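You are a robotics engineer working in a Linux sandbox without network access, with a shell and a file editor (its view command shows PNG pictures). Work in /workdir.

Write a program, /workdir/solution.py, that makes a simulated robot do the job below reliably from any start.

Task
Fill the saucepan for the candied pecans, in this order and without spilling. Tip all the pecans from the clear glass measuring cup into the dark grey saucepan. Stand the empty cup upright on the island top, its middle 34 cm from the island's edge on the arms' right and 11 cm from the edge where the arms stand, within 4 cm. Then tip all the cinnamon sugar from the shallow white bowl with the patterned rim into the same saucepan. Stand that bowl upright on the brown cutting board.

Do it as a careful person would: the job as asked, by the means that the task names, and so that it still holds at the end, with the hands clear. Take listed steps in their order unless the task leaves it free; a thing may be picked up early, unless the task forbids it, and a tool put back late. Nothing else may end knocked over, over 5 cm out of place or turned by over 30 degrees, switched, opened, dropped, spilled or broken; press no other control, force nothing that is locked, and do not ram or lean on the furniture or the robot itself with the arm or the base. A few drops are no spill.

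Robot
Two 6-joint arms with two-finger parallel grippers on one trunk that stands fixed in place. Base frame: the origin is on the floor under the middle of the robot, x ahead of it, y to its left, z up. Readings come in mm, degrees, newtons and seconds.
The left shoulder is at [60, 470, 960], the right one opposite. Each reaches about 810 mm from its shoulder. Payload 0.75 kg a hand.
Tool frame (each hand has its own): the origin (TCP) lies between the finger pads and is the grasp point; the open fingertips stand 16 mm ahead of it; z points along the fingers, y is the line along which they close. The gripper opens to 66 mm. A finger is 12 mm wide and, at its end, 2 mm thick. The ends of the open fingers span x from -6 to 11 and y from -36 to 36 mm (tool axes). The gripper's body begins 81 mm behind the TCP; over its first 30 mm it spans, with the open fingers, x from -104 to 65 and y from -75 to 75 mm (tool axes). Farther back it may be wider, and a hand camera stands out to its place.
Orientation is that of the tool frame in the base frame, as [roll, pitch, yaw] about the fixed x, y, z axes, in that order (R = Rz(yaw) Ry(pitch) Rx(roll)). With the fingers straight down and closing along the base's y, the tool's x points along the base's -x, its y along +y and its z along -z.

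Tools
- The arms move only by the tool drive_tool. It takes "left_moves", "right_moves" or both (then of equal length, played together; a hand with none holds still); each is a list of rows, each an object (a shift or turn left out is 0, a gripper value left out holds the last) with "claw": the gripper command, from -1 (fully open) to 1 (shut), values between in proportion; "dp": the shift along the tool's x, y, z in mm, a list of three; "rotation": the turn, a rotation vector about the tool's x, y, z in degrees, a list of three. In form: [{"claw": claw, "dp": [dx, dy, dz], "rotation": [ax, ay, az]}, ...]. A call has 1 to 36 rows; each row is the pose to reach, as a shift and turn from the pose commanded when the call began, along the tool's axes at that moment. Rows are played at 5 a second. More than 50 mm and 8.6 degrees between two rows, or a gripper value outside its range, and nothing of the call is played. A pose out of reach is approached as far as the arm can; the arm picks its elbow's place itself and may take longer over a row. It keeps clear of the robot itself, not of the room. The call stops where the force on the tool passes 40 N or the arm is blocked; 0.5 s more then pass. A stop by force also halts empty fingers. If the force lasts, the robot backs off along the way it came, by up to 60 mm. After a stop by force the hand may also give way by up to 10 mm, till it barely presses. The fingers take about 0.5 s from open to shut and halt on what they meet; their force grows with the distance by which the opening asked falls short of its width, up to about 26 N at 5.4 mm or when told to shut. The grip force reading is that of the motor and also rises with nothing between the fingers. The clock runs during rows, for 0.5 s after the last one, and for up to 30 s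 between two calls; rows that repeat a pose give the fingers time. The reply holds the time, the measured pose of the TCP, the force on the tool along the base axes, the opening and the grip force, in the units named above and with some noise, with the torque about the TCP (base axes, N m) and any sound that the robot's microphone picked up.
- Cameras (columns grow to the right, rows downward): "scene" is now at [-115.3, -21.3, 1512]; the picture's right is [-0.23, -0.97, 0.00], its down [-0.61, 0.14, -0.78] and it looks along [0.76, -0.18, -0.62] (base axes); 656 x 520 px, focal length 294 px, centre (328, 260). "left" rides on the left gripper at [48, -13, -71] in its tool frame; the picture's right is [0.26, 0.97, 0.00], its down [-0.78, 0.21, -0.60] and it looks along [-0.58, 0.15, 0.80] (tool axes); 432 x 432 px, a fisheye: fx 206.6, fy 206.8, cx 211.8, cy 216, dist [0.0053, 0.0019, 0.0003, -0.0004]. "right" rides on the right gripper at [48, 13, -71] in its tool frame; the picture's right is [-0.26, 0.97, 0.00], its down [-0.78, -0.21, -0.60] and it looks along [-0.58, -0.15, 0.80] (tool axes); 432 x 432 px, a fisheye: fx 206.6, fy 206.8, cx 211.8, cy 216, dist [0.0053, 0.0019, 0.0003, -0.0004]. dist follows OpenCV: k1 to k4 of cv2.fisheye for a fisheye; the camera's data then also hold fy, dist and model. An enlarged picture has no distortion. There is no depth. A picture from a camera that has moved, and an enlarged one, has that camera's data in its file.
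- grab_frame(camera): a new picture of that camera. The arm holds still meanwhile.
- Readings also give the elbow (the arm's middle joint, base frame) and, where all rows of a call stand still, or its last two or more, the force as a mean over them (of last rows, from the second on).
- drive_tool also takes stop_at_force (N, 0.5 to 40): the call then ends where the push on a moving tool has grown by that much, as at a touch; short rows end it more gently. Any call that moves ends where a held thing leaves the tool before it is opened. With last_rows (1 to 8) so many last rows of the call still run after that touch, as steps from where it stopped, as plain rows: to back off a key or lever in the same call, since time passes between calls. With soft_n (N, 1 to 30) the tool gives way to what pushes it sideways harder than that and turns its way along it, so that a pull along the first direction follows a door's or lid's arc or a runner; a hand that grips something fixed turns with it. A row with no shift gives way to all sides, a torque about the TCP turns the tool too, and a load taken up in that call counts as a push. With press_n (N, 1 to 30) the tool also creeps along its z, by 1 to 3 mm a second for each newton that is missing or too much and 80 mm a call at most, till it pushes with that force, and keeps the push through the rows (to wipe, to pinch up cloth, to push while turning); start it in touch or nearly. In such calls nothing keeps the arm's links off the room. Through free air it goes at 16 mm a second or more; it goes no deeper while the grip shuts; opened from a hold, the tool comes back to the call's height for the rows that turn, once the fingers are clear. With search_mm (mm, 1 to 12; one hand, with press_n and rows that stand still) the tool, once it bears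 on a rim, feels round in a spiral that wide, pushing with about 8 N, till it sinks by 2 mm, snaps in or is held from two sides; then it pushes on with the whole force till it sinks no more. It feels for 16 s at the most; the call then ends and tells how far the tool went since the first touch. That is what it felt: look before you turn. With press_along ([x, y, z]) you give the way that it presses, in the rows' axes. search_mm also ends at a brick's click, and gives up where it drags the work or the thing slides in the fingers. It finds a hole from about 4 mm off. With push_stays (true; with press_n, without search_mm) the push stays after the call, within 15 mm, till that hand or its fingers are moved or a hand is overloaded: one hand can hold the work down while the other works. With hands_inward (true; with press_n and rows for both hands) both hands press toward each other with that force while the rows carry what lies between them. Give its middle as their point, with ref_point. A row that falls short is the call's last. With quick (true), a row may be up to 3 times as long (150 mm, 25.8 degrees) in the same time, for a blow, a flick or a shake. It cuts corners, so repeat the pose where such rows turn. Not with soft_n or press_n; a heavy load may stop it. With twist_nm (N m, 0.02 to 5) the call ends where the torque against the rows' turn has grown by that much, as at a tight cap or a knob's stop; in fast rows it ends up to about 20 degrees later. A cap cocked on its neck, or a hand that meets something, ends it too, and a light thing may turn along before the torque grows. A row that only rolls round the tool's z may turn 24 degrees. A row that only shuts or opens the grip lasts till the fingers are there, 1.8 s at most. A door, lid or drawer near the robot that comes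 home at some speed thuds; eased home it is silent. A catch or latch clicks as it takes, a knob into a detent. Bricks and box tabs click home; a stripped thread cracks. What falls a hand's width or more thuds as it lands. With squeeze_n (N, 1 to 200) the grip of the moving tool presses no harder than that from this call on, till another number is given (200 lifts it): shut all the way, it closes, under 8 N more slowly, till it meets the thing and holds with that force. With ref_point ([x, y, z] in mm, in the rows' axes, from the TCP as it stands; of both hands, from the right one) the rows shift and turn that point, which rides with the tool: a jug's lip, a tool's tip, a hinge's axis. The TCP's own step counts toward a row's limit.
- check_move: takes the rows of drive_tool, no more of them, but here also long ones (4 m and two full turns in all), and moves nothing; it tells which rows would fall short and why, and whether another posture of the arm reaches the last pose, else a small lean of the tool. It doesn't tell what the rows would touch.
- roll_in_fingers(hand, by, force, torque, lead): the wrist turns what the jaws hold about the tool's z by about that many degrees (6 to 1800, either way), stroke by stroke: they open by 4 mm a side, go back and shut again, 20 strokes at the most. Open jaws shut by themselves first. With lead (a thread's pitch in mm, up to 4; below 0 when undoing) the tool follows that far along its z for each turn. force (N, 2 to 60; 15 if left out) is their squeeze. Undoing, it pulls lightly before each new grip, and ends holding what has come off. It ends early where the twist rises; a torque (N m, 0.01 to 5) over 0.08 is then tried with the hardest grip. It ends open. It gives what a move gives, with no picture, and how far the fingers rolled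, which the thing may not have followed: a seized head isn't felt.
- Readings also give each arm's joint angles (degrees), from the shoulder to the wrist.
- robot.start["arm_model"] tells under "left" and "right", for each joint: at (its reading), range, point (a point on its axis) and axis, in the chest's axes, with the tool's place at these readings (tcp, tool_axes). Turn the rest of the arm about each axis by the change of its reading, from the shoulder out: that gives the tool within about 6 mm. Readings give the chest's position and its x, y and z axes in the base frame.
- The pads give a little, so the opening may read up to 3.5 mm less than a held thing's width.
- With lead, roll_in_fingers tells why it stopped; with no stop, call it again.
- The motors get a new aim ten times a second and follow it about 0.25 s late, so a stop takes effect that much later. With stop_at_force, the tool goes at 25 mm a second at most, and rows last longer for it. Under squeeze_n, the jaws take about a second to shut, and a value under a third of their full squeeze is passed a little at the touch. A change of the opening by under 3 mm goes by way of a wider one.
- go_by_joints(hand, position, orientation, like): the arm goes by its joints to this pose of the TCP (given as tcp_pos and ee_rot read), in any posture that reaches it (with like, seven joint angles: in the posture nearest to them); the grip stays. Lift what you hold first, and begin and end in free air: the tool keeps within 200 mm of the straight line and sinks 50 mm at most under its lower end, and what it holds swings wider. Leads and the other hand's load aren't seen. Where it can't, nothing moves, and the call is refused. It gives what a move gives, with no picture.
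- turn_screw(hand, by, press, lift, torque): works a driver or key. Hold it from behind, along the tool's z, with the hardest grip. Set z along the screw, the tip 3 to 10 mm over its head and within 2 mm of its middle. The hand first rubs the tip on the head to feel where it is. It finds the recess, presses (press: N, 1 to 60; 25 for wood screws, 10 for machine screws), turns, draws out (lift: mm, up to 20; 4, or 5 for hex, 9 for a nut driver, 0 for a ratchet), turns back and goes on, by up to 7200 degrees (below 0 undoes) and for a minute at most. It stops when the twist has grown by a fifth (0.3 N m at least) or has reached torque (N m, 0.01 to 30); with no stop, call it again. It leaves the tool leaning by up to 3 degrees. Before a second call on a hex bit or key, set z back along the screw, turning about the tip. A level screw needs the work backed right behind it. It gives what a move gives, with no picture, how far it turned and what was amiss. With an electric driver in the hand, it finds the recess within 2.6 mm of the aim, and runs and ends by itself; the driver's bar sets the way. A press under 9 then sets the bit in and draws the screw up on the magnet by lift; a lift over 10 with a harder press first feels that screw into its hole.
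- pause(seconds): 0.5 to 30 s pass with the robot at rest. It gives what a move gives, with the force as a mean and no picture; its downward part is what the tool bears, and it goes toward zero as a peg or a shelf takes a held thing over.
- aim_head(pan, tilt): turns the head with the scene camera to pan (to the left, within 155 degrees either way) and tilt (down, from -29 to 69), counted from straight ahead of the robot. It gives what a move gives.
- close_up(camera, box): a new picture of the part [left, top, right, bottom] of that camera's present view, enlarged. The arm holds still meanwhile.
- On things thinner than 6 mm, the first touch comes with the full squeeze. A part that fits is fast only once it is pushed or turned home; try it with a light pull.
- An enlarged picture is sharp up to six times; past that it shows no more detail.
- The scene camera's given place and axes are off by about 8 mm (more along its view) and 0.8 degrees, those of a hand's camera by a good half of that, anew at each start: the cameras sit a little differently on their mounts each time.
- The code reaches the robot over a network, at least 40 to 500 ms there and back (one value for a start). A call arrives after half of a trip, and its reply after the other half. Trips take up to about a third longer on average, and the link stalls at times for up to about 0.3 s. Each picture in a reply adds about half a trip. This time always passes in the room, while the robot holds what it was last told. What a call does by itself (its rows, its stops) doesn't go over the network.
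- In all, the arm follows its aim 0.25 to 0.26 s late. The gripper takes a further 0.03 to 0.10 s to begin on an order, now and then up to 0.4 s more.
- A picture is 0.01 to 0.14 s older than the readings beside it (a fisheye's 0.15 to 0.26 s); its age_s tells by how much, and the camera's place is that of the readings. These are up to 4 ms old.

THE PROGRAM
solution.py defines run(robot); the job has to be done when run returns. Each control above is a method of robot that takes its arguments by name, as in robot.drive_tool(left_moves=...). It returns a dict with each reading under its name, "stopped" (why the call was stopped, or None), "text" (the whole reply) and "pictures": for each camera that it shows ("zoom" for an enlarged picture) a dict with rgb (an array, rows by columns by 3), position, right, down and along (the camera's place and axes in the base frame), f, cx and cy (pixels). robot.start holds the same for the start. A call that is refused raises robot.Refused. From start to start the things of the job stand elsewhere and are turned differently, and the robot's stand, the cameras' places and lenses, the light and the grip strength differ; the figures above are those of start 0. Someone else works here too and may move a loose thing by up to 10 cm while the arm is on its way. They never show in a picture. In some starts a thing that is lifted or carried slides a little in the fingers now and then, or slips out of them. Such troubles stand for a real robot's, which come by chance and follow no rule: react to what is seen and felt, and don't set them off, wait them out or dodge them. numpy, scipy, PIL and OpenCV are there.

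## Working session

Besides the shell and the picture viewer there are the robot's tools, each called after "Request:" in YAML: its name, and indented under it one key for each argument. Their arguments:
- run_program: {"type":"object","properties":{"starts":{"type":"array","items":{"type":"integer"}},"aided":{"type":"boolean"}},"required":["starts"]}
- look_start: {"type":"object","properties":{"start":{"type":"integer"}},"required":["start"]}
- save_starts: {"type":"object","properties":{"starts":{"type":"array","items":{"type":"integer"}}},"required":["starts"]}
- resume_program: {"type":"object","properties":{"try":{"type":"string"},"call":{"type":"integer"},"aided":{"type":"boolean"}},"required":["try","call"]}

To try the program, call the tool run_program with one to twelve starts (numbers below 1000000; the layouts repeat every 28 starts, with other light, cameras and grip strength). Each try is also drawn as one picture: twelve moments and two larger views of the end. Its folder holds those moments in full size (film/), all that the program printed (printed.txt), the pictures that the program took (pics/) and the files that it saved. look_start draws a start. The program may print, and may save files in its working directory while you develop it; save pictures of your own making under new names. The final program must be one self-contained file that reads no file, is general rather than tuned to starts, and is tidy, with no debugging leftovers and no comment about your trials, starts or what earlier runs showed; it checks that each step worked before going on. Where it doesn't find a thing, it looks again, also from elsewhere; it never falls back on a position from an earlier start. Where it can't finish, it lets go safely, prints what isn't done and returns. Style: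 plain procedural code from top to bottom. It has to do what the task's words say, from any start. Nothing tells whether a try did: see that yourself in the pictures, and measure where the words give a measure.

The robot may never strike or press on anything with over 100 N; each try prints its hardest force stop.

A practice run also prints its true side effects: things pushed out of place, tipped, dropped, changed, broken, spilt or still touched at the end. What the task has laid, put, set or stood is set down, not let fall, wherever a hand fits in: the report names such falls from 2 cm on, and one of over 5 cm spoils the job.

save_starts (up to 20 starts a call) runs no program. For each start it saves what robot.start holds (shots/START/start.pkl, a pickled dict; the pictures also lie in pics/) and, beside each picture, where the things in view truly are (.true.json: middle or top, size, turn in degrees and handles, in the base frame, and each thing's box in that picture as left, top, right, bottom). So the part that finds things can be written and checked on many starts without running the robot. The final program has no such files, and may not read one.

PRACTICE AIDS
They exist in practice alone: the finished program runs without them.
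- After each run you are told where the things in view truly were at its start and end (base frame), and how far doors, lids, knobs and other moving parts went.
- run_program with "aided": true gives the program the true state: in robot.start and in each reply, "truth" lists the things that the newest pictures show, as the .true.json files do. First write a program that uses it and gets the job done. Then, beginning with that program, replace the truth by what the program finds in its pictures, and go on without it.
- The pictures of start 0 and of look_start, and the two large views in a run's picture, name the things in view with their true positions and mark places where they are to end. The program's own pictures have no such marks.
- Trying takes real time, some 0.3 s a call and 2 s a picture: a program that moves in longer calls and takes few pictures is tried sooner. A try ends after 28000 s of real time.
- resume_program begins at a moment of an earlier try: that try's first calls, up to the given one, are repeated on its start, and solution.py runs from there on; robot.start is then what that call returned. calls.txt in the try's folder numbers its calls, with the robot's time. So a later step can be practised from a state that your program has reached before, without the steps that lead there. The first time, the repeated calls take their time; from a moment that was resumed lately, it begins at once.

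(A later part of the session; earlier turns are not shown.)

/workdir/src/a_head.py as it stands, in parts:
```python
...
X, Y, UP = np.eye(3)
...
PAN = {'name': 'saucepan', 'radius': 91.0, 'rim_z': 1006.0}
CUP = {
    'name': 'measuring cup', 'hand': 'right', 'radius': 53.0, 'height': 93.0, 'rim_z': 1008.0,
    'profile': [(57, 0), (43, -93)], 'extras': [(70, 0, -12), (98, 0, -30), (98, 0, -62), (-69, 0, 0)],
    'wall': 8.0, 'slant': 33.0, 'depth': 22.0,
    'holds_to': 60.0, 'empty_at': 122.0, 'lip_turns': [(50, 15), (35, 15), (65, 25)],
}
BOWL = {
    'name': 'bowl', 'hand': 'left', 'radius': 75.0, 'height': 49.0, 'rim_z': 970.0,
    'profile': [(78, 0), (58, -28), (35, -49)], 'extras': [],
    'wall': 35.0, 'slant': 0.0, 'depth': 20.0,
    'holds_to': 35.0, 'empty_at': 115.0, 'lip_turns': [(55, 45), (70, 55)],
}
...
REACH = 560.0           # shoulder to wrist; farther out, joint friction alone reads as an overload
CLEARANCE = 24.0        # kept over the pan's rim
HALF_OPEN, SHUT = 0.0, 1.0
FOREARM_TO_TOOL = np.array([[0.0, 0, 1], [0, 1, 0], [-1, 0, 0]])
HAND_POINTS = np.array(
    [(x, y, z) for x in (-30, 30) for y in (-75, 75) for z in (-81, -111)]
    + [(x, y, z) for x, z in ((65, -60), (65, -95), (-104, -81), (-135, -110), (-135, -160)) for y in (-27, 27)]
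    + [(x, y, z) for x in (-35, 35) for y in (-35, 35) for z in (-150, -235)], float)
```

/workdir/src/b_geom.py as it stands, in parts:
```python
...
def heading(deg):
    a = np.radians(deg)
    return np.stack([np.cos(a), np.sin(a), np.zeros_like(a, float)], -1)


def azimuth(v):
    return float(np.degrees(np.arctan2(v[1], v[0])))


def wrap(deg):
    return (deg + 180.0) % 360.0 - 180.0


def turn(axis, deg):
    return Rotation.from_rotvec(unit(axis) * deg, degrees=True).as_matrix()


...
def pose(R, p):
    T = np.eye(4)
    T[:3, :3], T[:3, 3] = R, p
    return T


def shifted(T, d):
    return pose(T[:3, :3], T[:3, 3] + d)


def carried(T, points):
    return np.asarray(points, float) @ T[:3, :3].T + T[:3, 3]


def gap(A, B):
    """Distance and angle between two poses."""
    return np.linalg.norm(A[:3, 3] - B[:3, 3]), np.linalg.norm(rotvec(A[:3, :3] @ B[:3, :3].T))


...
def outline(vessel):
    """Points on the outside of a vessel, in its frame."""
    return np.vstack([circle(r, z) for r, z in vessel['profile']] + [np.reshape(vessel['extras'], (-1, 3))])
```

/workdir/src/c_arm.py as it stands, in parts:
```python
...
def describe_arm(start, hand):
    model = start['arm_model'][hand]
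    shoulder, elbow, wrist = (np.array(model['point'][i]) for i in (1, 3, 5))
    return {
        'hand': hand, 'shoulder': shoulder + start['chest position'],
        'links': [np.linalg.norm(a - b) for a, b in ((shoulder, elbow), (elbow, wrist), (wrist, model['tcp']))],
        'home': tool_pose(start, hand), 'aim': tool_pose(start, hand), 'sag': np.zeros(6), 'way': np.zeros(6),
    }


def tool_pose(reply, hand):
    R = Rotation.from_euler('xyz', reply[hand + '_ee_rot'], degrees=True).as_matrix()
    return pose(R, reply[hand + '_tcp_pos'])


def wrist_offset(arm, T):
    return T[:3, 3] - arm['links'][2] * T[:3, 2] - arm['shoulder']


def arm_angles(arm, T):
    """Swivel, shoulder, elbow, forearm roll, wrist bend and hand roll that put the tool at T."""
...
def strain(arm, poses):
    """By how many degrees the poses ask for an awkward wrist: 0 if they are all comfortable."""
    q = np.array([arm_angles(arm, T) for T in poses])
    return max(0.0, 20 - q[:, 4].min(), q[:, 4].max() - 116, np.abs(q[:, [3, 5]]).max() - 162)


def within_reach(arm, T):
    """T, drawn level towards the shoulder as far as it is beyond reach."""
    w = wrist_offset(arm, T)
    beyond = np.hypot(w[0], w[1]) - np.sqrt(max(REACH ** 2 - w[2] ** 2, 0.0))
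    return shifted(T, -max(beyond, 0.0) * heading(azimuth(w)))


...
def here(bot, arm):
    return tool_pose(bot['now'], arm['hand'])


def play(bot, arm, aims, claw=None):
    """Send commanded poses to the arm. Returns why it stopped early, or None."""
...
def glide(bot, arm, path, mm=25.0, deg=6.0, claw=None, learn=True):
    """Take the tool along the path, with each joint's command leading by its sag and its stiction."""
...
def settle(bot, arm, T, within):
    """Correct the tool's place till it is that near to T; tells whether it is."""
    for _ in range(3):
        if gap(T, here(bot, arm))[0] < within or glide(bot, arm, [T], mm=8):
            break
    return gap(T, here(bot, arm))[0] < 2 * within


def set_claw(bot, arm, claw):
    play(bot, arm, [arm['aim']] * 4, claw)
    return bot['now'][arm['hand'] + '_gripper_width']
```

View /workdir/dev/m.png

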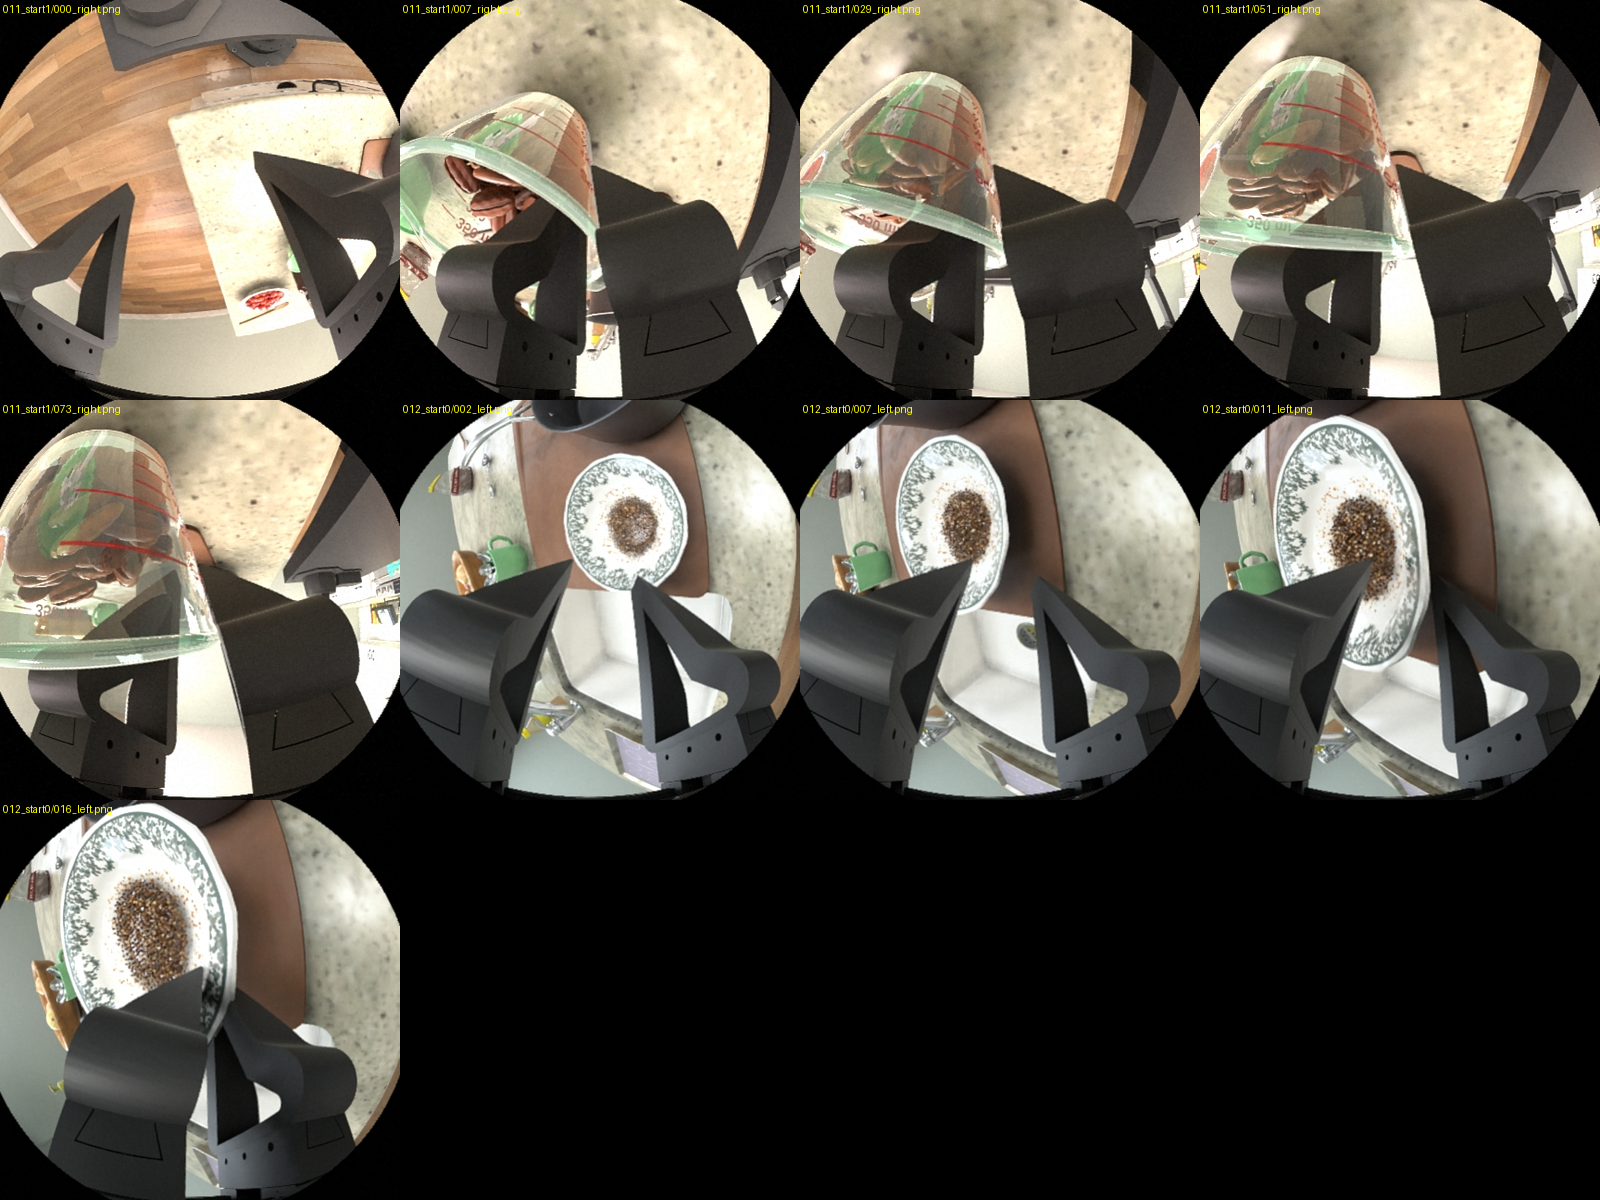

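```bash
cd /workdir; cat > src/e_plan.py <<'EOF'
# ---------------------------------------------------------------- planning

def inward(vessel, bearing):
    """The way down the vessel's wall at that bearing."""
    wall = np.radians(vessel['wall'])
    return -np.cos(wall) * UP - np.sin(wall) * heading(bearing)


def pinch(vessel, bearing):
    """The tool's pose in the vessel's frame for a pinch on the wall at that bearing."""
    down, along = inward(vessel, bearing), heading(bearing - 90.0)
    slant = np.radians(vessel['slant'])
    y, z = np.cross(down, along) * -1, np.cos(slant) * down + np.sin(slant) * along
    centring = 0.5 * vessel['depth'] * np.tan(slant) - 4 * np.sin(slant)
    place = vessel['radius'] * heading(bearing) + vessel['depth'] * down + centring * along
    return pose(np.c_[np.cross(y, z), y, z], place)


def choose_bearing(arm, vessel, V):
    """Where on the rim to pinch: on the shoulder's side, and clear of handle and spout."""
    wanted = azimuth(arm['shoulder'] - V[:3, 3]) + vessel['pinch_turn'] - azimuth(V[:3, 0])
    for bearing in sorted(range(0, 360, 3), key=lambda b: abs(wrap(b - wanted))):
        G = V @ pinch(vessel, bearing)
        free = all(abs(wrap(bearing - at)) >= by for at, by in vessel['keep_off'])
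        if free and strain(arm, [G]) == 0 and np.linalg.norm(wrist_offset(arm, G)) < REACH + 25:
            return bearing
    raise Setback(f"the {vessel['name']} is out of reach")


def pour_pose(arm, hold, pan, tilt, lip_turn, swing):
    """The vessel's pose, tipped by tilt with its lip low over the pan; how far the lip falls short, and its height.

    lip_turn takes the lip round the rim, from opposite the pinch towards the hand's camera.
    swing takes the wrist round the lip, from the line to the shoulder.
    """
    vessel, grip = hold['vessel'], hold['grip']
    lip_bearing = hold['bearing'] + 180.0 - lip_turn
    lip = vessel['radius'] * heading(lip_bearing)
    tipped = turn(Y, tilt) @ turn(UP, -lip_bearing)
    V = pose(tipped, -tipped @ lip)
    direction = azimuth(arm['shoulder'] - pan) + swing - azimuth(carried(V @ grip, -arm['links'][2] * UP))
    target = pan - LIP_BEFORE_MIDDLE * heading(direction)
    V = pose(turn(UP, direction), target) @ V
    lowest = min(carried(V, outline(vessel))[:, 2].min(), carried(V @ grip, HAND_POINTS)[:, 2].min())
    V = within_reach(arm, shifted(V, (pan[2] + CLEARANCE - lowest) * UP) @ grip) @ np.linalg.inv(grip)
    miss = carried(V, lip) - target
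    return V, np.linalg.norm(miss[:2]), miss[2]


def plan_pour(arm, hold, pan):
    """The vessel's poses from upright to fully tipped, in equal steps of tilt."""
    vessel = hold['vessel']
    tilts = np.linspace(0.0, vessel['empty_at'], POUR_STEPS + 1)
    flowing = tilts > vessel['holds_to']
    best, least = None, np.inf
    for lip_turns, swing in itertools.product(vessel['lip_turns'], range(-60, 61, 10)):
        turns = np.interp(tilts, [vessel['holds_to'], vessel['holds_to'] + 45], lip_turns)
        poses, short, high = zip(*[pour_pose(arm, hold, pan, *at, swing) for at in zip(tilts, turns)])
        short, high = np.array(short)[flowing], np.array(high)[flowing]
        tools = [V @ hold['grip'] for V in poses]
        winding = np.abs(np.diff([arm_angles(arm, T)[3:] for T in tools], axis=0)).sum()
        cost = short.max() + short.mean() + 0.5 * high.mean() + 0.05 * winding + 3 * strain(arm, tools)
        if short.max() < 45 and strain(arm, tools) < 8 and cost < least:
            best, least = list(poses), cost
    if best is None:
        raise Setback('the saucepan is out of reach')
    return best


EOF
python3 - <<'EOF'
import re
s=open('/workdir/src/a_head.py').read()
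s=s.replace("'wall': 8.0, 'slant': 33.0, 'depth': 22.0,","'wall': 8.0, 'slant': 33.0, 'depth': 22.0, 'pinch_turn': -47.0, 'keep_off': [(0, 55), (180, 25)],")
s=s.replace("'wall': 35.0, 'slant': 0.0, 'depth': 20.0,","'wall': 35.0, 'slant': 0.0, 'depth': 20.0, 'pinch_turn': 0.0, 'keep_off': [],")
s=s.replace("CLEARANCE = 24.0        # kept over the pan's rim\n","CLEARANCE = 24.0        # kept over the pan's rim\nLIP_BEFORE_MIDDLE = 18.0\nPOUR_STEPS = 12\nATTEMPTS = 6\n")
s=s.rstrip('\n')+'''


class Setback(Exception):
    """A step didn't work."""


'''
open('/workdir/src/a_head.py','w').write(s)
EOF
cat > src/f_task.py <<'EOF'
# ---------------------------------------------------------------- the job

def move(bot, arm, path, **pace):
    stopped = glide(bot, arm, path, **pace)
    if stopped:
        raise Setback(f"the {arm['hand']} arm was {stopped}")


def bring(bot, arm, path, **pace):
    """Take the held vessel through these poses."""
    move(bot, arm, [within_reach(arm, V @ arm['hold']['grip']) for V in path], **pace)


def held_pose(bot, arm):
    return here(bot, arm) @ np.linalg.inv(arm['hold']['grip'])


def is_holding(bot, arm):
    return arm['hold'] is not None and 1.2 < bot['now'][arm['hand'] + '_gripper_width'] < 16.0


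def check_hold(bot, arm):
    """Measure how the vessel sits in the fingers now. Tells how far that has moved it."""
    hold = arm['hold']
    vessel = hold['vessel']
    if not is_holding(bot, arm):
        raise Setback(f"the {vessel['name']} has left the fingers")
    before = held_pose(bot, arm)
    hold['grip'], depth, twist = measure_grip(bot, arm)
    if depth < vessel['depth'] - 11.0 or twist > 17.0:
        raise Setback(f"the {vessel['name']} is sliding out of the fingers")
    return np.linalg.norm(carried(before, outline(vessel)) - carried(held_pose(bot, arm), outline(vessel)), axis=1).max()


def hover_over(bot, arm, vessel):
    """Bring the open hand over the vessel, following it if it is moved. Returns its pose and where to pinch."""
    V = find_vessel(bot, vessel)
    for _ in range(5):
        bearing = choose_bearing(arm, vessel, V)
        view = shifted(V @ pinch(vessel, bearing), 105.0 * UP)
        move(bot, arm, [within_reach(arm, view)], mm=35, deg=8, claw=HALF_OPEN)
        seen = see_vessel(bot, arm, vessel, V, 130.0)
        if seen is None:
            move(bot, arm, [arm['home']], mm=35, deg=8)
            V = find_vessel(bot, vessel)
        elif gap(seen, V)[0] < 30.0 and gap(seen, V)[1] < 25.0:
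            return seen, choose_bearing(arm, vessel, seen)
        else:
            V = seen
    raise Setback(f"the hand's camera doesn't find the {vessel['name']}")


def pick_up(bot, arm, vessel):
    V, bearing = hover_over(bot, arm, vessel)
    align_cameras(bot, vessel, V)
    grip, down = pinch(vessel, bearing), inward(vessel, bearing)
    poised = V @ shifted(grip, -58.0 * down)
    move(bot, arm, [poised], mm=15)
    settle(bot, arm, poised, 4.0)
    closer = see_vessel(bot, arm, vessel, V, 25.0)
    if closer is None:
        raise Setback(f"the {vessel['name']} isn't under the fingers any more")
    V = closer
    arm['way_out'] = -V[:3, :3] @ down
    if not settle(bot, arm, V @ shifted(grip, -52.0 * down), 3.0):
        raise Setback(f"the hand can't be lined up with the {vessel['name']}")
    move(bot, arm, [V @ shifted(grip, -15.0 * down)], mm=10)
    move(bot, arm, [V @ grip], mm=6)
    settle(bot, arm, V @ grip, 3.0)
    set_claw(bot, arm, SHUT)
    arm['hold'] = {'vessel': vessel, 'bearing': bearing, 'grip': grip, 'rest': V}
    check_hold(bot, arm)


def lift(bot, arm, height):
    """Raise the held vessel off its stand, making sure on the way that the pinch holds."""
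    for up in np.linspace(0.0, height, int(np.ceil(height / 35.0)) + 1)[1:]:
        bring(bot, arm, [shifted(arm['hold']['rest'], up * UP)], mm=12)
        check_hold(bot, arm)


def tip_out(bot, arm):
    """Empty the held vessel into the pan and bring it back upright to where it was."""
    hold = arm['hold']
    vessel = hold['vessel']
    passed = [held_pose(bot, arm)]
    try:
        pan = find_pan(bot)
        plan = plan_pour(arm, hold, pan)
        bring(bot, arm, plan[:1], mm=20, deg=5)
        passed.append(plan[0])
        first_flowing = int(POUR_STEPS * vessel['holds_to'] / vessel['empty_at']) + 1
        step = 0
        while step < POUR_STEPS:
            if step in (0, first_flowing - 1):
                seen = find_pan(bot, near=pan)
                if check_hold(bot, arm) > 8.0 or np.linalg.norm(seen - pan) > 12.0:
                    pan = seen
                    plan = plan_pour(arm, hold, pan)
                    bring(bot, arm, [plan[step]], mm=15, deg=4)
            stride = max(1, min(2, first_flowing - 1 - step))
            bring(bot, arm, plan[step + 1:step + 1 + stride], mm=15, deg=2.0 if step + 1 >= first_flowing else 4.0)
            passed += plan[step + 1:step + 1 + stride]
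            step += stride
        bring(bot, arm, [plan[-2], plan[-1]] * 2, deg=6.0)
        bot['now'] = bot['robot'].pause(seconds=1.0)
        snapshot(bot, arm)
    finally:
        if is_holding(bot, arm):
            back = [shifted(V, 8.0 * UP) for V in passed[::-1]]
            for first in range(0, len(back), 4):
                bring(bot, arm, back[first:first + 4], mm=20, deg=5)


def set_down(bot, arm, place):
    """Stand the held vessel with the middle of its rim at that place, feeling for the surface, and let go."""
    hold = arm['hold']
    V = pose(hold['rest'][:3, :3], place)
    now = held_pose(bot, arm)[:3, 3]
    if np.linalg.norm((now - place)[:2]) > 25.0:
        height = max(now[2] - place[2], 30.0)
        bring(bot, arm, [pose(V[:3, :3], [*now[:2], place[2] + height]), shifted(V, height * UP)], mm=20)
    if now[2] - place[2] > 22.0:
        bring(bot, arm, [shifted(V, 22.0 * UP)], mm=15)
        settle(bot, arm, shifted(V, 22.0 * UP) @ hold['grip'], 4.0)
    lagging = 0.0
    while lagging < 13.0 and held_pose(bot, arm)[2, 3] > place[2] - 30.0:
        before = here(bot, arm)
        if play(bot, arm, [shifted(arm['aim'], -4.0 * UP), shifted(arm['aim'], -8.0 * UP)]):
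            break
        sunk = before[2, 3] - here(bot, arm)[2, 3]
        lagging = 0.0 if sunk > 6.0 else lagging + 8.0 - sunk
    if lagging < 13.0 and not bot['now']['stopped']:
        raise Setback(f"there is nothing under the {hold['vessel']['name']}")
    arm['way_out'] = -V[:3, :3] @ inward(hold['vessel'], hold['bearing'])
    withdraw(bot, arm)


def withdraw(bot, arm):
    """Open the fingers and take them up, off whatever is between them."""
    arm.update(hold=None, sag=np.zeros(6), way=np.zeros(6))
    T = here(bot, arm)
    play(bot, arm, [T] * 2)
    set_claw(bot, arm, HALF_OPEN)
    glide(bot, arm, [shifted(T, 25.0 * arm['way_out'])], mm=8)
    glide(bot, arm, [shifted(T, 60.0 * arm['way_out'])], mm=12)
    T = shifted(T, 60.0 * arm['way_out'])
    glide(bot, arm, [within_reach(arm, shifted(T, max(1100.0 - T[2, 3], 0.0) * UP))])


def let_go(bot, arm):
    """After a setback: stand whatever is held back where it came from, and take the hand away."""
    if is_holding(bot, arm):
        set_down(bot, arm, arm['hold']['rest'][:3, 3])
    else:
        withdraw(bot, arm)
    glide(bot, arm, [arm['home']], mm=35, deg=8)


def serve(bot, arm, vessel, todo):
    """Empty one vessel into the pan and stand it at its place, striking both steps off the list."""
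    emptied = False
    for _ in range(ATTEMPTS):
        try:
            goal = find_goal(bot, vessel)
            pick_up(bot, arm, vessel)
            if emptied:
                lift(bot, arm, 30.0)
            else:
                lift(bot, arm, PAN['rim_z'] + CLEARANCE + vessel['height'] - vessel['rim_z'] + 8.0)
                tip_out(bot, arm)
                check_hold(bot, arm)
                if not is_empty(bot, arm):
                    raise Setback(f"something is left in the {vessel['name']}")
                emptied = True
                todo.pop(0)
            set_down(bot, arm, goal_place(bot, arm, goal))
            move(bot, arm, [arm['home']], mm=35, deg=8)
            check_placed(bot, vessel)
            todo.pop(0)
            return
        except Setback as setback:
            print(f'Setback: {setback}.')
            let_go(bot, arm)
    raise Setback(f"the {vessel['name']} has had all its attempts")


def run(robot):
    bot = {'robot': robot, 'now': robot.start, 'offset': np.zeros(3)}
    todo = ['tip the pecans into the saucepan', 'stand the cup on the island top',
            'tip the cinnamon sugar into the saucepan', 'stand the bowl on the cutting board']
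    try:
        aim_head(bot, 0.0, 45.0)
        for vessel in (CUP, BOWL):
            serve(bot, describe_arm(robot.start, vessel['hand']), vessel, todo)
    except (Setback, robot.Refused) as setback:
        print(f"Giving up, as {setback}. Not done: {'; '.join(todo)}.")
EOF
sed -i "s/'way': np.zeros(6),$/'way': np.zeros(6),\n        'hold': None, 'way_out': UP,/" src/c_arm.py
cat > dev/d_stub.py <<'EOF'
NAMES={'measuring cup':'glass measuring cup','bowl':'patterned bowl','saucepan':'saucepan'}
def project(cam, P):
    d = np.asarray(P, float) - cam['position']
    x, y, z = d @ cam['right'], d @ cam['down'], d @ cam['along']
    return np.stack([cam['cx'] + cam['f'] * x/z, cam['cy'] + cam['f'] * y/z], -1)
def tr(name): return SEEN[NAMES.get(name,name)]
def aim_head(bot,pan,tilt):
    bot['now']=bot['robot'].aim_head(pan=pan,tilt=tilt)
    bot['scene']=bot['robot'].grab_frame(camera='scene')['pictures']['scene']
def zoom(bot,P,half):
    c=bot['scene']; u=project(c,P); h=half*c['f']/((P-c['position'])@c['along'])
    bot['robot'].close_up(camera='scene',box=[int(u[0]-h),int(u[1]-h*0.8),int(u[0]+h),int(u[1]+h*0.8)])
def true_pose(v):
    t=tr(v['name'])
    if v is CUP: return pose(turn(UP,t['yaw']+180),np.array([*t['centre'][:2],1008.])+18*heading(t['yaw']))
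    return pose(np.eye(3),[*t['centre'][:2],t['foot_top_z'][0]+49])
def find_vessel(bot,v):
    zoom(bot,true_pose(v)[:3,3],150); return true_pose(v)
def see_vessel(bot,arm,v,V,spread):
    bot['robot'].grab_frame(camera=arm['hand']); W=true_pose(v)
    return W if gap(W,V)[0]<spread else None
def align_cameras(bot,v,V): zoom(bot,V[:3,3],150)
def measure_grip(bot,arm):
    bot['robot'].grab_frame(camera=arm['hand']); h=arm['hold']; v=h['vessel']
    c=carried(held_pose(bot,arm),[18 if v is CUP else 0,0,-v['height']/2]); e=np.array(tr(v['name'])['centre'])-c
    return h['grip'],(v['depth'] if np.linalg.norm(e)<24 else 0),0
def find_pan(bot,near=None):
    t=tr('saucepan'); P=np.array([*t['centre'][:2],1006.])-88.5*heading(t['yaw']); zoom(bot,P,230)
    t=tr('saucepan'); return np.array([*t['centre'][:2],1006.])-88.5*heading(t['yaw'])
def snapshot(bot,arm): zoom(bot,np.array([*tr('saucepan')['centre'][:2],1040.])-[88,0,0],230); bot['robot'].grab_frame(camera=arm['hand'])
def is_empty(bot,arm): return True
def find_goal(bot,v):
    t=tr('island top'); return np.array([t['centre'][0]-640+110,t['centre'][1]-943.5+340,0])
def goal_place(bot,arm,goal):
    R=arm['hold']['rest']
    if arm['hold']['vessel'] is CUP: return np.array([*(goal-12*R[:3,0])[:2],R[2,3]])
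    return R[:3,3]
def check_placed(bot,v): bot['robot'].grab_frame(camera='scene'); zoom(bot,true_pose(v)[:3,3],150)


EOF
cat > dev/epi.py <<'EOF'


import pickle as _pk, sys as _sys, traceback as _tb
SEEN={}
LOG=[]
class _Rec:
    def __init__(s,r): s._r=r; s.start=r.start; s.Refused=r.Refused; s.n=0; s._note('start',{},r.start,[])
    def _note(s,name,k,rep,stack):
        for t in rep.get('truth',[]) or []:
            if 'centre' in t: SEEN[t['name']]=t
        d={a:b for a,b in rep.items() if a not in('pictures','text','arm_model')}
        d.update(n=s.n,call=name,stack=stack,args={a:(b if 'moves' not in a else len(b)) for a,b in k.items()},pics=list(rep.get('pictures',{}) or {}),text=rep['text'][:0] if not rep.get('stopped') and 'sound' not in rep['text'] else rep['text'][:1500])
        f=_sys._getframe(1)
        while f:
            if 'arm' in f.f_locals and isinstance(f.f_locals['arm'],dict):
                a=f.f_locals['arm']; d['arm']={x:(dict(a[x],vessel=a[x]['vessel']['name']) if x=='hold' and a[x] else a[x]) for x in('hand','aim','sag','way','hold')}; break
            f=f.f_back
        LOG.append(d)
    def __getattr__(s,name):
        def f(**k):
            rep=getattr(s._r,name)(**k); s.n+=1
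            s._note(name,k,rep,[x.name for x in _tb.extract_stack()[:-1] if x.filename==__file__][2:]); return rep
        return f
_run=run
def run(robot):
    try: _run(_Rec(robot))
    finally: _pk.dump(LOG,open('log.pkl','wb'))
EOF
cat > dev/mk.sh <<'EOF'
#!/bin/bash
cd /workdir
case $1 in
stub) cat src/a_head.py src/b_geom.py src/c_arm.py dev/d_stub.py src/e_plan.py src/f_task.py dev/epi.py > solution.py;;
dev) cat src/*.py dev/epi.py > solution.py;;
final) cat src/*.py > solution.py;;
esac
python3 -m py_compile solution.py && wc -l solution.py
EOF
chmod +x dev/mk.sh; dev/mk.sh stub
python3 - <<'EOF'
import pickle
exec(''.join(open(f'/workdir/src/{f}.py').read() for f in ('a_head','b_geom','c_arm','e_plan')))
np.set_printoptions(suppress=True,precision=2)
print(pinch(CUP,0)); print(pinch(BOWL,0))
EOF
```

```text
565 solution.py
[[ -0.08   0.99  -0.12  49.94]
 [  0.84   0.    -0.54  -4.96]
 [ -0.54  -0.14  -0.83 -21.79]
 [  0.     0.     0.     1.  ]]
[[ -0.     0.82  -0.57  63.53]
 [  1.     0.    -0.     0.  ]
 [  0.    -0.57  -0.82 -16.38]
 [  0.     0.     0.     1.  ]]
```

```bash
cd /workdir; sed -i 's/np.cross(down, along) \* -1/np.cross(along, down)/' src/e_plan.py; dev/mk.sh stub
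cat > dev/lg.py <<'EOF'
import sys,pickle,numpy as np,glob
exec(''.join(open(f'/workdir/src/{f}.py').read() for f in ('a_head','b_geom','c_arm')))
np.set_printoptions(suppress=True,linewidth=250)
def load(r): return pickle.load(open(glob.glob(f'/workdir/runs/{r}*')[0]+'/log.pkl','rb'))
N={'right':'glass measuring cup','left':'patterned bowl'}
if __name__=='__main__':
    L=load(sys.argv[1]); a=int(sys.argv[2]) if len(sys.argv)>2 else 0; b=int(sys.argv[3]) if len(sys.argv)>3 else 9999
    S={}; h='right'; last=None
    for d in L:
        for t in d.get('truth') or []:
            if 'centre' in t: S[t['name']]=t
        if 'arm' in d: h=d['arm']['hand']
        if not a<=d['n']<=b: continue
        st='>'.join(x for x in d['stack'] if x not in('run','serve','play','glide','move','f','bring'))
        if d['call'] in('grab_frame','close_up'): print(d['n'],'   pic',d['pics'],st); continue
        t=S.get(N[h]); p=S.get('saucepan'); T=tool_pose(d,h)
        s='%d t%.0f %s p%s'%(d['n'],d['time_s'],st,T[:3,3].round().astype(int))
        if 'arm' in d: s+=' sag%s'%d['arm']['sag'][:4].round(1)
        s+=' F%s w%.1f'%(np.round(d[h+'_ft_force']).astype(int),d[h+'_gripper_width'])
        if t: s+=' V%s y%d t%d z%s'%(np.int_(t['centre']),t['yaw'],t['tilt'],np.int_(t['foot_top_z']))
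        if p and (p['centre'],p['yaw'])!=last: s+=' PAN%s y%d'%(np.int_(p['centre']),p['yaw']); last=(p['centre'],p['yaw'])
        print(s,d['stopped'] or '', 'SOUND' if 'sound' in d['text'] else '')
EOF
```

```text
565 solution.py
```

Request:
run_program:
  starts: [0]
  aided: true

```text
start 0: the program ran to its end; ended at 150 s after 121 calls; force stops 0; side effects: none; picture: runs/013_start0/film.png
truly, at the start (base frame, mm): glass measuring cup middle [484.0, -179.0, 961.0], turned -75.0 degrees; saucepan middle [548.0, 47.0, 988.0], turned 0.0 degrees; island top middle [940.0, 427.0, 898.0], turned 90.0 degrees; patterned bowl middle [494.0, 235.0, 946.0], turned 91.0 degrees
truly, at the end (base frame, mm): glass measuring cup middle [410.0, -161.0, 961.0], turned -68.0 degrees; saucepan middle [548.0, 47.0, 988.0], turned 0.0 degrees; island top middle [940.0, 427.0, 898.0], turned 90.0 degrees; patterned bowl middle [501.0, 236.0, 946.0], turned 88.0 degrees
truly, parts that move: island top drawer slides from 0 (shut) to 390 (open) mm: 0 at the start, 0 to 0 on the way, 0 at the end
```

```bash
cd /workdir; python3 dev/lg.py 013_start0; cat runs/013_start0/printed.txt
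```

```text
0 t0  p[ 300 -470 1159] F[0 0 0] w65.9 V[ 484 -179  961] y-75 t0 z[ 915 1008] PAN[548  47 988] y0  
1 t1 aim_head p[ 300 -470 1159] F[ 0  0 -2] w65.9 V[ 484 -179  961] y-75 t0 z[ 915 1008]  
2    pic ['scene'] aim_head
3    pic ['zoom'] pick_up>hover_over>find_vessel>zoom
4 t4 pick_up>hover_over p[ 442 -180 1086] sag[0. 0. 0. 0.] F[-13  -8  -6] w33.1 V[ 484 -179  961] y-75 t0 z[ 915 1008]  
5    pic ['right'] pick_up>hover_over>see_vessel
6    pic ['zoom'] pick_up>align_cameras>zoom
7 t6 pick_up p[ 434 -176 1041] sag[ 0.1  0.3 -0.3  0.3] F[16  9  4] w33.1 V[ 484 -179  961] y-75 t0 z[ 915 1008]  
8    pic ['right'] pick_up>see_vessel
9 t7 pick_up>settle p[ 434 -177 1037] sag[-0.   0.9  0.2  0.6] F[15 10  2] w33.1 V[ 484 -179  961] y-75 t0 z[ 915 1008]  
10 t8 pick_up p[ 442 -177 1002] sag[ 0.   0.8 -0.2  0.3] F[1 1 5] w33.1 V[ 484 -179  961] y-75 t0 z[ 915 1008]  
11 t9 pick_up p[ 442 -179  988] sag[0.  1.  0.3 0.5] F[1 1 7] w33.1 V[ 484 -179  961] y-75 t0 z[ 915 1008]  
12 t11 pick_up>set_claw p[ 443 -180  988] sag[0.  0.7 0.2 0.6] F[-2 -1  5] w7.4 V[ 481 -177  962] y-73 t1 z[ 913 1010]  
13    pic ['right'] pick_up>check_hold>measure_grip
14 t12 lift p[ 440 -179 1004] sag[0.  0.7 0.2 0.6] F[  3   2 -15] w7.4 V[ 476 -176  974] y-74 t4 z[ 921 1028]  
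15    pic ['right'] lift>check_hold>measure_grip
16 t14 lift p[ 443 -178 1048] sag[-0.2  1.8 -0.4  1. ] F[  3   2 -14] w7.4 V[ 481 -175 1019] y-74 t4 z[ 967 1072]  
17    pic ['right'] lift>check_hold>measure_grip
18 t15 lift p[ 440 -178 1079] sag[-0.2  2.1  0.1  1.2] F[  3   2 -15] w7.4 V[ 478 -175 1051] y-73 t4 z[ 998 1103]  
19    pic ['right'] lift>check_hold>measure_grip
20 t16 lift p[ 442 -179 1110] sag[-0.2  2.   0.1  1.2] F[ -9  -4 -14] w7.4 V[ 479 -177 1082] y-74 t4 z[1029 1134]  
21    pic ['right'] lift>check_hold>measure_grip
22    pic ['zoom'] tip_out>find_pan>zoom
23 t20 tip_out p[ 305  -42 1105] sag[-0.2  1.7 -0.2  1.3] F[-16 -18 -16] w7.4 V[ 317   -5 1076] y-6 t3 z[1024 1128]  
24    pic ['zoom'] tip_out>find_pan>zoom
25    pic ['right'] tip_out>check_hold>measure_grip
26 t23 tip_out p[ 304    7 1121] sag[-0.3  1.1 -0.7  1.1] F[0 0 1] w7.4 V[ 319   39 1089] y-31 t24 z[1011 1168]  
27 t25 tip_out p[ 341   59 1130] sag[-0.2  1.9  0.3  1.3] F[-2 -2  1] w7.4 V[ 357   91 1099] y-53 t44 z[1005 1193]  
28 t26 tip_out p[ 363   82 1138] sag[ 0.   1.7 -0.9  1.6] F[-19 -19 -11] w7.4 V[ 378  117 1109] y-61 t55 z[1011 1206]  
29    pic ['zoom'] tip_out>find_pan>zoom
30    pic ['right'] tip_out>check_hold>measure_grip
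31 t28 tip_out p[ 383   87 1132] sag[-0.   2.2  0.3  1.8] F[-1  0  1] w7.4 V[ 397  124 1106] y-72 t65 z[1007 1204]  
32 t30 tip_out p[ 396   84 1126] sag[-0.   2.1 -0.2  1.7] F[22 21 -6] w7.4 V[ 408  122 1098] y-103 t75 z[ 998 1199]  
33 t32 tip_out p[ 409   78 1132] sag[ 0.1  2.7 -0.2  1.7] F[21 20 -6] w7.0 V[ 418  116 1105] y-133 t85 z[1006 1203]  
34 t34 tip_out p[ 425   68 1136] sag[0.  2.8 0.1 1.9] F[21 19 -7] w7.0 V[ 432  107 1109] y-154 t93 z[1012 1207]  
35 t36 tip_out p[ 441   58 1141] sag[-0.   2.3 -0.7  1.3] F[14 12 -7] w6.6 V[ 447   98 1116] y-165 t99 z[1014 1218]  
36 t38 tip_out p[ 453   43 1149] sag[ 0.1  2.1 -0.5  1.6] F[2 2 3] w6.6 V[ 456   87 1129] y-178 t110 z[1024 1235]  
37 t40 tip_out p[ 461   28 1169] sag[ 0.   1.9 -0.2  1.2] F[18 17 -8] w6.6 V[ 463   74 1155] y174 t120 z[1049 1261]  
38 t42 tip_out p[ 461   26 1169] sag[-0.   2.2 -0.2  1.1] F[16 15 -8] w6.6 V[ 463   72 1155] y174 t120 z[1050 1261]  
39 t44 tip_out p[ 461   25 1170] sag[ 0.2  2.2 -0.6  1.2] F[15 15 -9] w6.6 V[ 463   71 1156] y174 t120 z[1050 1262]  
40    pic ['zoom'] tip_out>snapshot>zoom
41    pic ['right'] tip_out>snapshot
42 t47 tip_out p[ 421   72 1150] sag[ 0.2  2.2 -0.6  1.2] F[-17 -16  -6] w6.6 V[ 430  111 1124] y-149 t90 z[1028 1219]  
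43 t50 tip_out p[ 360   78 1138] sag[-0.2  2.1  0.4  1.8] F[  5   6 -12] w6.6 V[ 378  113 1112] y-53 t51 z[1020 1203]  
44 t53 tip_out p[ 293  -25 1124] sag[-0.   2.8  0.4  1.3] F[19 22  5] w6.6 V[ 305   11 1094] y-15 t16 z[1028 1160]  
45 t57 tip_out p[ 436 -178 1122] sag[-0.1  2.4  0.2  1.5] F[18 10  4] w6.6 V[ 475 -172 1094] y-70 t6 z[1039 1150]  
46    pic ['right'] check_hold>measure_grip
47 t59 set_down p[ 367 -172 1123] sag[-0.4  1.8  0.1  1. ] F[15 10  4] w6.6 V[ 405 -166 1095] y-70 t6 z[1041 1150]  
48 t61 set_down p[ 365 -169 1012] sag[-0.3  1.6 -0.1  1.2] F[0 1 3] w6.6 V[ 403 -162  984] y-70 t7 z[ 928 1041]  
49 t62 set_down>settle p[ 366 -172 1008] sag[-0.4  1.  -0.4  0.4] F[-13 -10 -10] w6.6 V[ 404 -166  980] y-70 t5 z[ 926 1034]  
50 t63 set_down p[ 369 -171 1005] sag[-0.5  0.9 -0.4  1.5] F[-1 -1  2] w6.6 V[ 407 -165  977] y-70 t5 z[ 923 1031]  
51 t64 set_down p[ 370 -171  998] sag[-0.5  0.9 -0.4  1.5] F[0 2 3] w6.6 V[ 408 -165  971] y-70 t5 z[ 917 1025]  
52 t65 set_down p[ 370 -171  993] sag[-0.5  0.9 -0.4  1.5] F[ 2  3 11] w6.6 V[ 408 -165  966] y-70 t5 z[ 912 1021]  
53 t66 set_down p[ 369 -170  990] sag[-0.5  0.9 -0.4  1.5] F[ 0  4 13] w6.6 V[ 408 -164  965] y-70 t4 z[ 912 1018]  
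54 t67 set_down p[ 369 -168  988] sag[-0.5  0.9 -0.4  1.5] F[-4  0 18] w7.0 V[ 408 -163  964] y-70 t5 z[ 913 1016]  
55 t68 set_down>withdraw p[ 369 -168  988] sag[0. 0. 0. 0.] F[-2  1  4] w7.0 V[ 408 -163  964] y-70 t5 z[ 913 1016]  
56 t70 set_down>withdraw>set_claw p[ 369 -170  987] sag[0. 0. 0. 0.] F[3 3 4] w32.8 V[ 410 -161  961] y-68 t0 z[ 915 1008]  
57 t71 set_down>withdraw p[ 367 -169 1005] sag[0. 0. 0. 0.] F[  2   1 -10] w32.8 V[ 410 -161  961] y-68 t0 z[ 915 1008]  
58 t72 set_down>withdraw p[ 360 -165 1048] sag[ 0.1  0.9 -0.2  0.8] F[ 2  2 -9] w32.8 V[ 410 -161  961] y-68 t0 z[ 915 1008]  
59 t74 set_down>withdraw p[ 360 -166 1101] sag[-0.4  0.9 -0.1  1.6] F[ 2  2 -8] w32.8 V[ 410 -161  961] y-68 t0 z[ 915 1008]  
60 t76  p[ 298 -466 1164] sag[-0.5  0.7 -0.2  1.5] F[-10   1 -12] w32.8 V[ 410 -161  961] y-68 t0 z[ 915 1008]  
61    pic ['scene'] check_placed
62    pic ['zoom'] check_placed>zoom
63    pic ['zoom'] pick_up>hover_over>find_vessel>zoom
64 t79 pick_up>hover_over p[ 439  264 1051] sag[0. 0. 0. 0.] F[0 2 4] w33.1 V[494 235 946] y91 t0 z[921 970]  
65    pic ['left'] pick_up>hover_over>see_vessel
66    pic ['zoom'] pick_up>align_cameras>zoom
67 t81 pick_up p[ 406  280 1002] sag[-0.   1.   0.1 -0.2] F[13 -8  2] w33.1 V[494 235 946] y91 t0 z[921 970]  
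68    pic ['left'] pick_up>see_vessel
69 t82 pick_up>settle p[411 276 997] sag[ 0.2  0.4 -0.5 -1. ] F[-13   4  -2] w33.1 V[494 235 946] y91 t0 z[921 970]  
70 t84 pick_up p[431 271 966] sag[ 0.1  0.3 -0.5 -0. ] F[-12   7  -2] w33.1 V[494 235 946] y91 t0 z[921 970]  
71 t85 pick_up p[437 262 954] sag[-0.3  0.3 -0.2 -0.6] F[-11   8  -1] w33.1 V[494 235 946] y91 t0 z[921 970]  
72 t87 pick_up>set_claw p[438 260 956] sag[-0.1  0.3 -0.2 -0.3] F[-7  5  1] w3.1 V[492 231 948] y87 t4 z[916 979]  
73    pic ['left'] pick_up>check_hold>measure_grip
74 t88 lift p[435 262 976] sag[-0.1  0.3 -0.2 -0.3] F[  0  -1 -14] w3.1 V[489 234 966] y88 t4 z[935 997]  
75    pic ['left'] lift>check_hold>measure_grip
76 t90 lift p[ 437  264 1013] sag[ 0.2  0.9 -0.5 -0.2] F[  1  -2 -13] w3.1 V[ 491  236 1004] y88 t4 z[ 972 1036]  
77    pic ['left'] lift>check_hold>measure_grip
78 t91 lift p[ 439  264 1042] sag[ 0.1  0.8 -0.4 -0.2] F[  2   1 -13] w3.1 V[ 494  236 1034] y88 t4 z[1001 1066]  
79    pic ['left'] lift>check_hold>measure_grip
80 t92 lift p[ 439  263 1069] sag[ 0.1  1.   0.1 -0.6] F[  1   0 -13] w3.1 V[ 493  235 1061] y88 t4 z[1029 1093]  
81    pic ['left'] lift>check_hold>measure_grip
82    pic ['zoom'] tip_out>find_pan>zoom
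83 t95 tip_out p[ 360  131 1061] sag[-0.   1.3  0.  -0.2] F[-8 15 -9] w3.1 V[ 421  132 1054] y117 t4 z[1023 1086]  
84    pic ['zoom'] tip_out>find_pan>zoom
85    pic ['left'] tip_out>check_hold>measure_grip
86 t97 tip_out p[ 381  150 1080] sag[-0.   0.8 -0.8 -0.1] F[-10  16 -11] w3.1 V[ 441  141 1067] y104 t23 z[1009 1125]  
87 t98 tip_out p[ 401  157 1085] sag[ 0.2  0.8 -0.6 -0. ] F[-11  18 -12] w3.1 V[ 459  142 1070] y96 t33 z[1001 1139]  
88    pic ['zoom'] tip_out>find_pan>zoom
89    pic ['left'] tip_out>check_hold>measure_grip
90 t101 tip_out p[ 422  159 1093] sag[ 0.3  1.2 -0.4 -0.4] F[-8 11 -6] w3.1 V[ 476  135 1075] y85 t42 z[ 999 1151]  
91 t103 tip_out p[ 438  159 1098] sag[ 0.2  1.4  0.3 -0.2] F[-13  17 -10] w3.1 V[ 487  129 1076] y71 t52 z[ 997 1155]  
92 t106 tip_out p[ 456  151 1111] sag[0.2 1.4 0.2 0. ] F[-11  13  -8] w3.1 V[ 498  114 1084] y54 t61 z[1002 1166]  
93 t108 tip_out p[ 469  139 1123] sag[0.2 1.4 0.1 0.1] F[ 12 -18   4] w3.1 V[ 505   98 1093] y31 t71 z[1005 1181]  
94 t110 tip_out p[ 473  126 1135] sag[ 0.3  1.7  0.  -0.3] F[ 14 -21   5] w3.1 V[ 504   83 1101] y-8 t80 z[1009 1193]  
95 t112 tip_out p[ 469  113 1143] sag[ 0.2  1.7 -0.2 -0.1] F[ 13 -20   2] w3.1 V[ 498   69 1109] y-60 t90 z[1018 1199]  
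96 t114 tip_out p[ 458  104 1146] sag[0.2 1.7 0.  0.3] F[ 11 -20   2] w3.1 V[ 488   59 1114] y-109 t99 z[1020 1207]  
97 t116 tip_out p[ 445   98 1146] sag[ 0.1  1.4 -0.4  0.1] F[ 11 -17   0] w3.1 V[ 477   52 1115] y-130 t109 z[1021 1209]  
98 t117 tip_out p[ 429   93 1142] sag[ 0.   1.4 -0.2  0.4] F[ 2 -1  6] w3.1 V[ 463   47 1115] y-142 t118 z[1023 1207]  
99 t119 tip_out p[ 428   91 1140] sag[ 0.   1.1 -0.4  0.2] F[ 2 -2  5] w3.1 V[ 462   45 1113] y-142 t118 z[1020 1205]  
100 t121 tip_out p[ 428   91 1139] sag[ 0.2  1.1 -0.5  0.2] F[ 2 -1  5] w3.1 V[ 462   45 1112] y-142 t118 z[1019 1204]  
101    pic ['zoom'] tip_out>snapshot>zoom
102    pic ['left'] tip_out>snapshot
103 t124 tip_out p[ 469  113 1149] sag[ 0.2  1.1 -0.5  0.2] F[-11  17 -10] w3.1 V[ 498   69 1115] y-62 t90 z[1024 1206]  
104 t127 tip_out p[ 440  157 1105] sag[ 0.3  1.2 -0.7 -0.3] F[ 15 -20   4] w3.1 V[ 489  126 1082] y71 t51 z[1003 1161]  
105 t130 tip_out p[ 370  140 1082] sag[ 0.2  1.6 -0.7  0.1] F[ 12 -19   4] w3.1 V[ 431  137 1072] y112 t13 z[1026 1117]  
106 t133 tip_out p[ 436  264 1082] sag[ 0.1  1.6 -0.1  0.2] F[16 -9  5] w3.1 V[ 491  236 1073] y88 t5 z[1040 1107]  
107    pic ['left'] check_hold>measure_grip
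108 t135 set_down p[438 265 977] sag[ 0.6  0.7 -0.5 -1.1] F[ 2 -2  7] w3.1 V[493 237 969] y88 t4 z[ 937 1000]  
109 t136 set_down p[439 266 968] sag[ 0.3  0.5 -0.6 -0.8] F[ 1 -2  6] w3.1 V[494 238 960] y88 t3 z[929 991]  
110 t137 set_down p[440 266 961] sag[ 0.3  0.5 -0.6 -0.8] F[ 1 -2  5] w3.1 V[495 238 952] y88 t4 z[921 983]  
111 t138 set_down p[441 266 956] sag[ 0.3  0.5 -0.6 -0.8] F[ 2 -1  8] w3.1 V[495 238 948] y88 t4 z[916 979]  
112 t139 set_down p[442 265 954] sag[ 0.3  0.5 -0.6 -0.8] F[ 0 -1 14] w3.1 V[497 237 948] y88 t4 z[916 979]  
113 t140 set_down p[444 264 954] sag[ 0.3  0.5 -0.6 -0.8] F[-3  2 20] w3.1 V[498 236 948] y88 t5 z[916 980]  
114 t141 set_down>withdraw p[444 264 954] sag[0. 0. 0. 0.] F[-1 -1  2] w3.1 V[499 235 948] y88 t5 z[916 980]  
115 t143 set_down>withdraw>set_claw p[444 264 953] sag[0. 0. 0. 0.] F[0 0 1] w33.1 V[501 236 946] y88 t0 z[921 970]  
116 t144 set_down>withdraw p[430 272 968] sag[0. 0. 0. 0.] F[15 -8 -2] w33.1 V[501 236 946] y88 t0 z[921 970]  
117 t146 set_down>withdraw p[ 411  280 1001] sag[ 0.1  0.7 -0.1 -1.1] F[ 9 -4 -4] w33.1 V[501 236 946] y88 t0 z[921 970]  
118 t147 set_down>withdraw p[ 413  279 1102] sag[ 0.2  0.5 -0.4 -0.8] F[  1   0 -10] w33.1 V[501 236 946] y88 t0 z[921 970]  
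119 t150  p[ 302  469 1158] sag[-0.   0.3 -0.5 -0. ] F[  1  -2 -10] w33.1 V[501 236 946] y88 t0 z[921 970]  
120    pic ['scene'] check_placed
121    pic ['zoom'] check_placed>zoom
```

View /workdir/runs/013_start0/film.png

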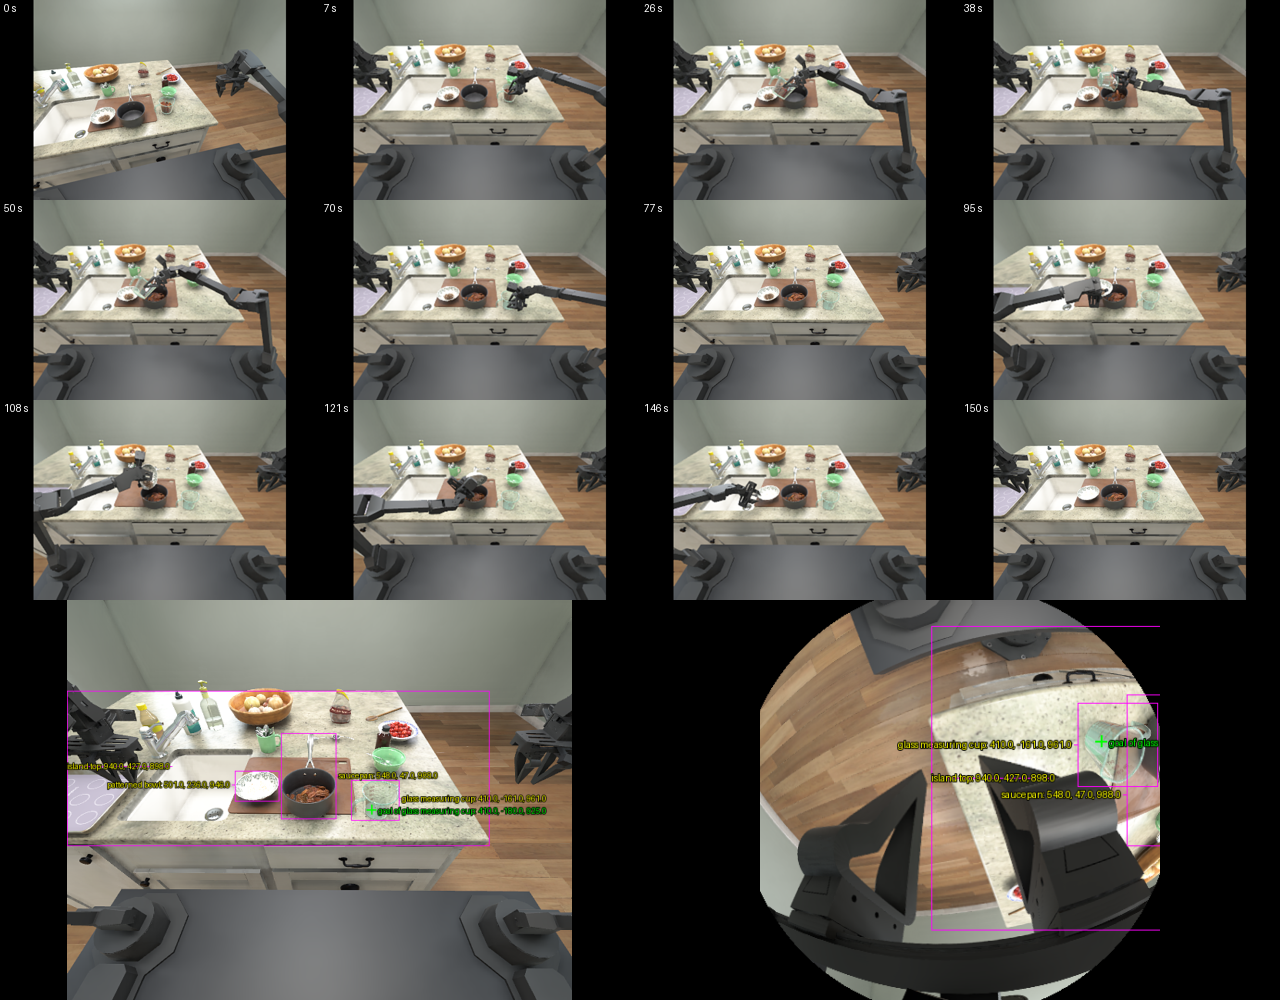

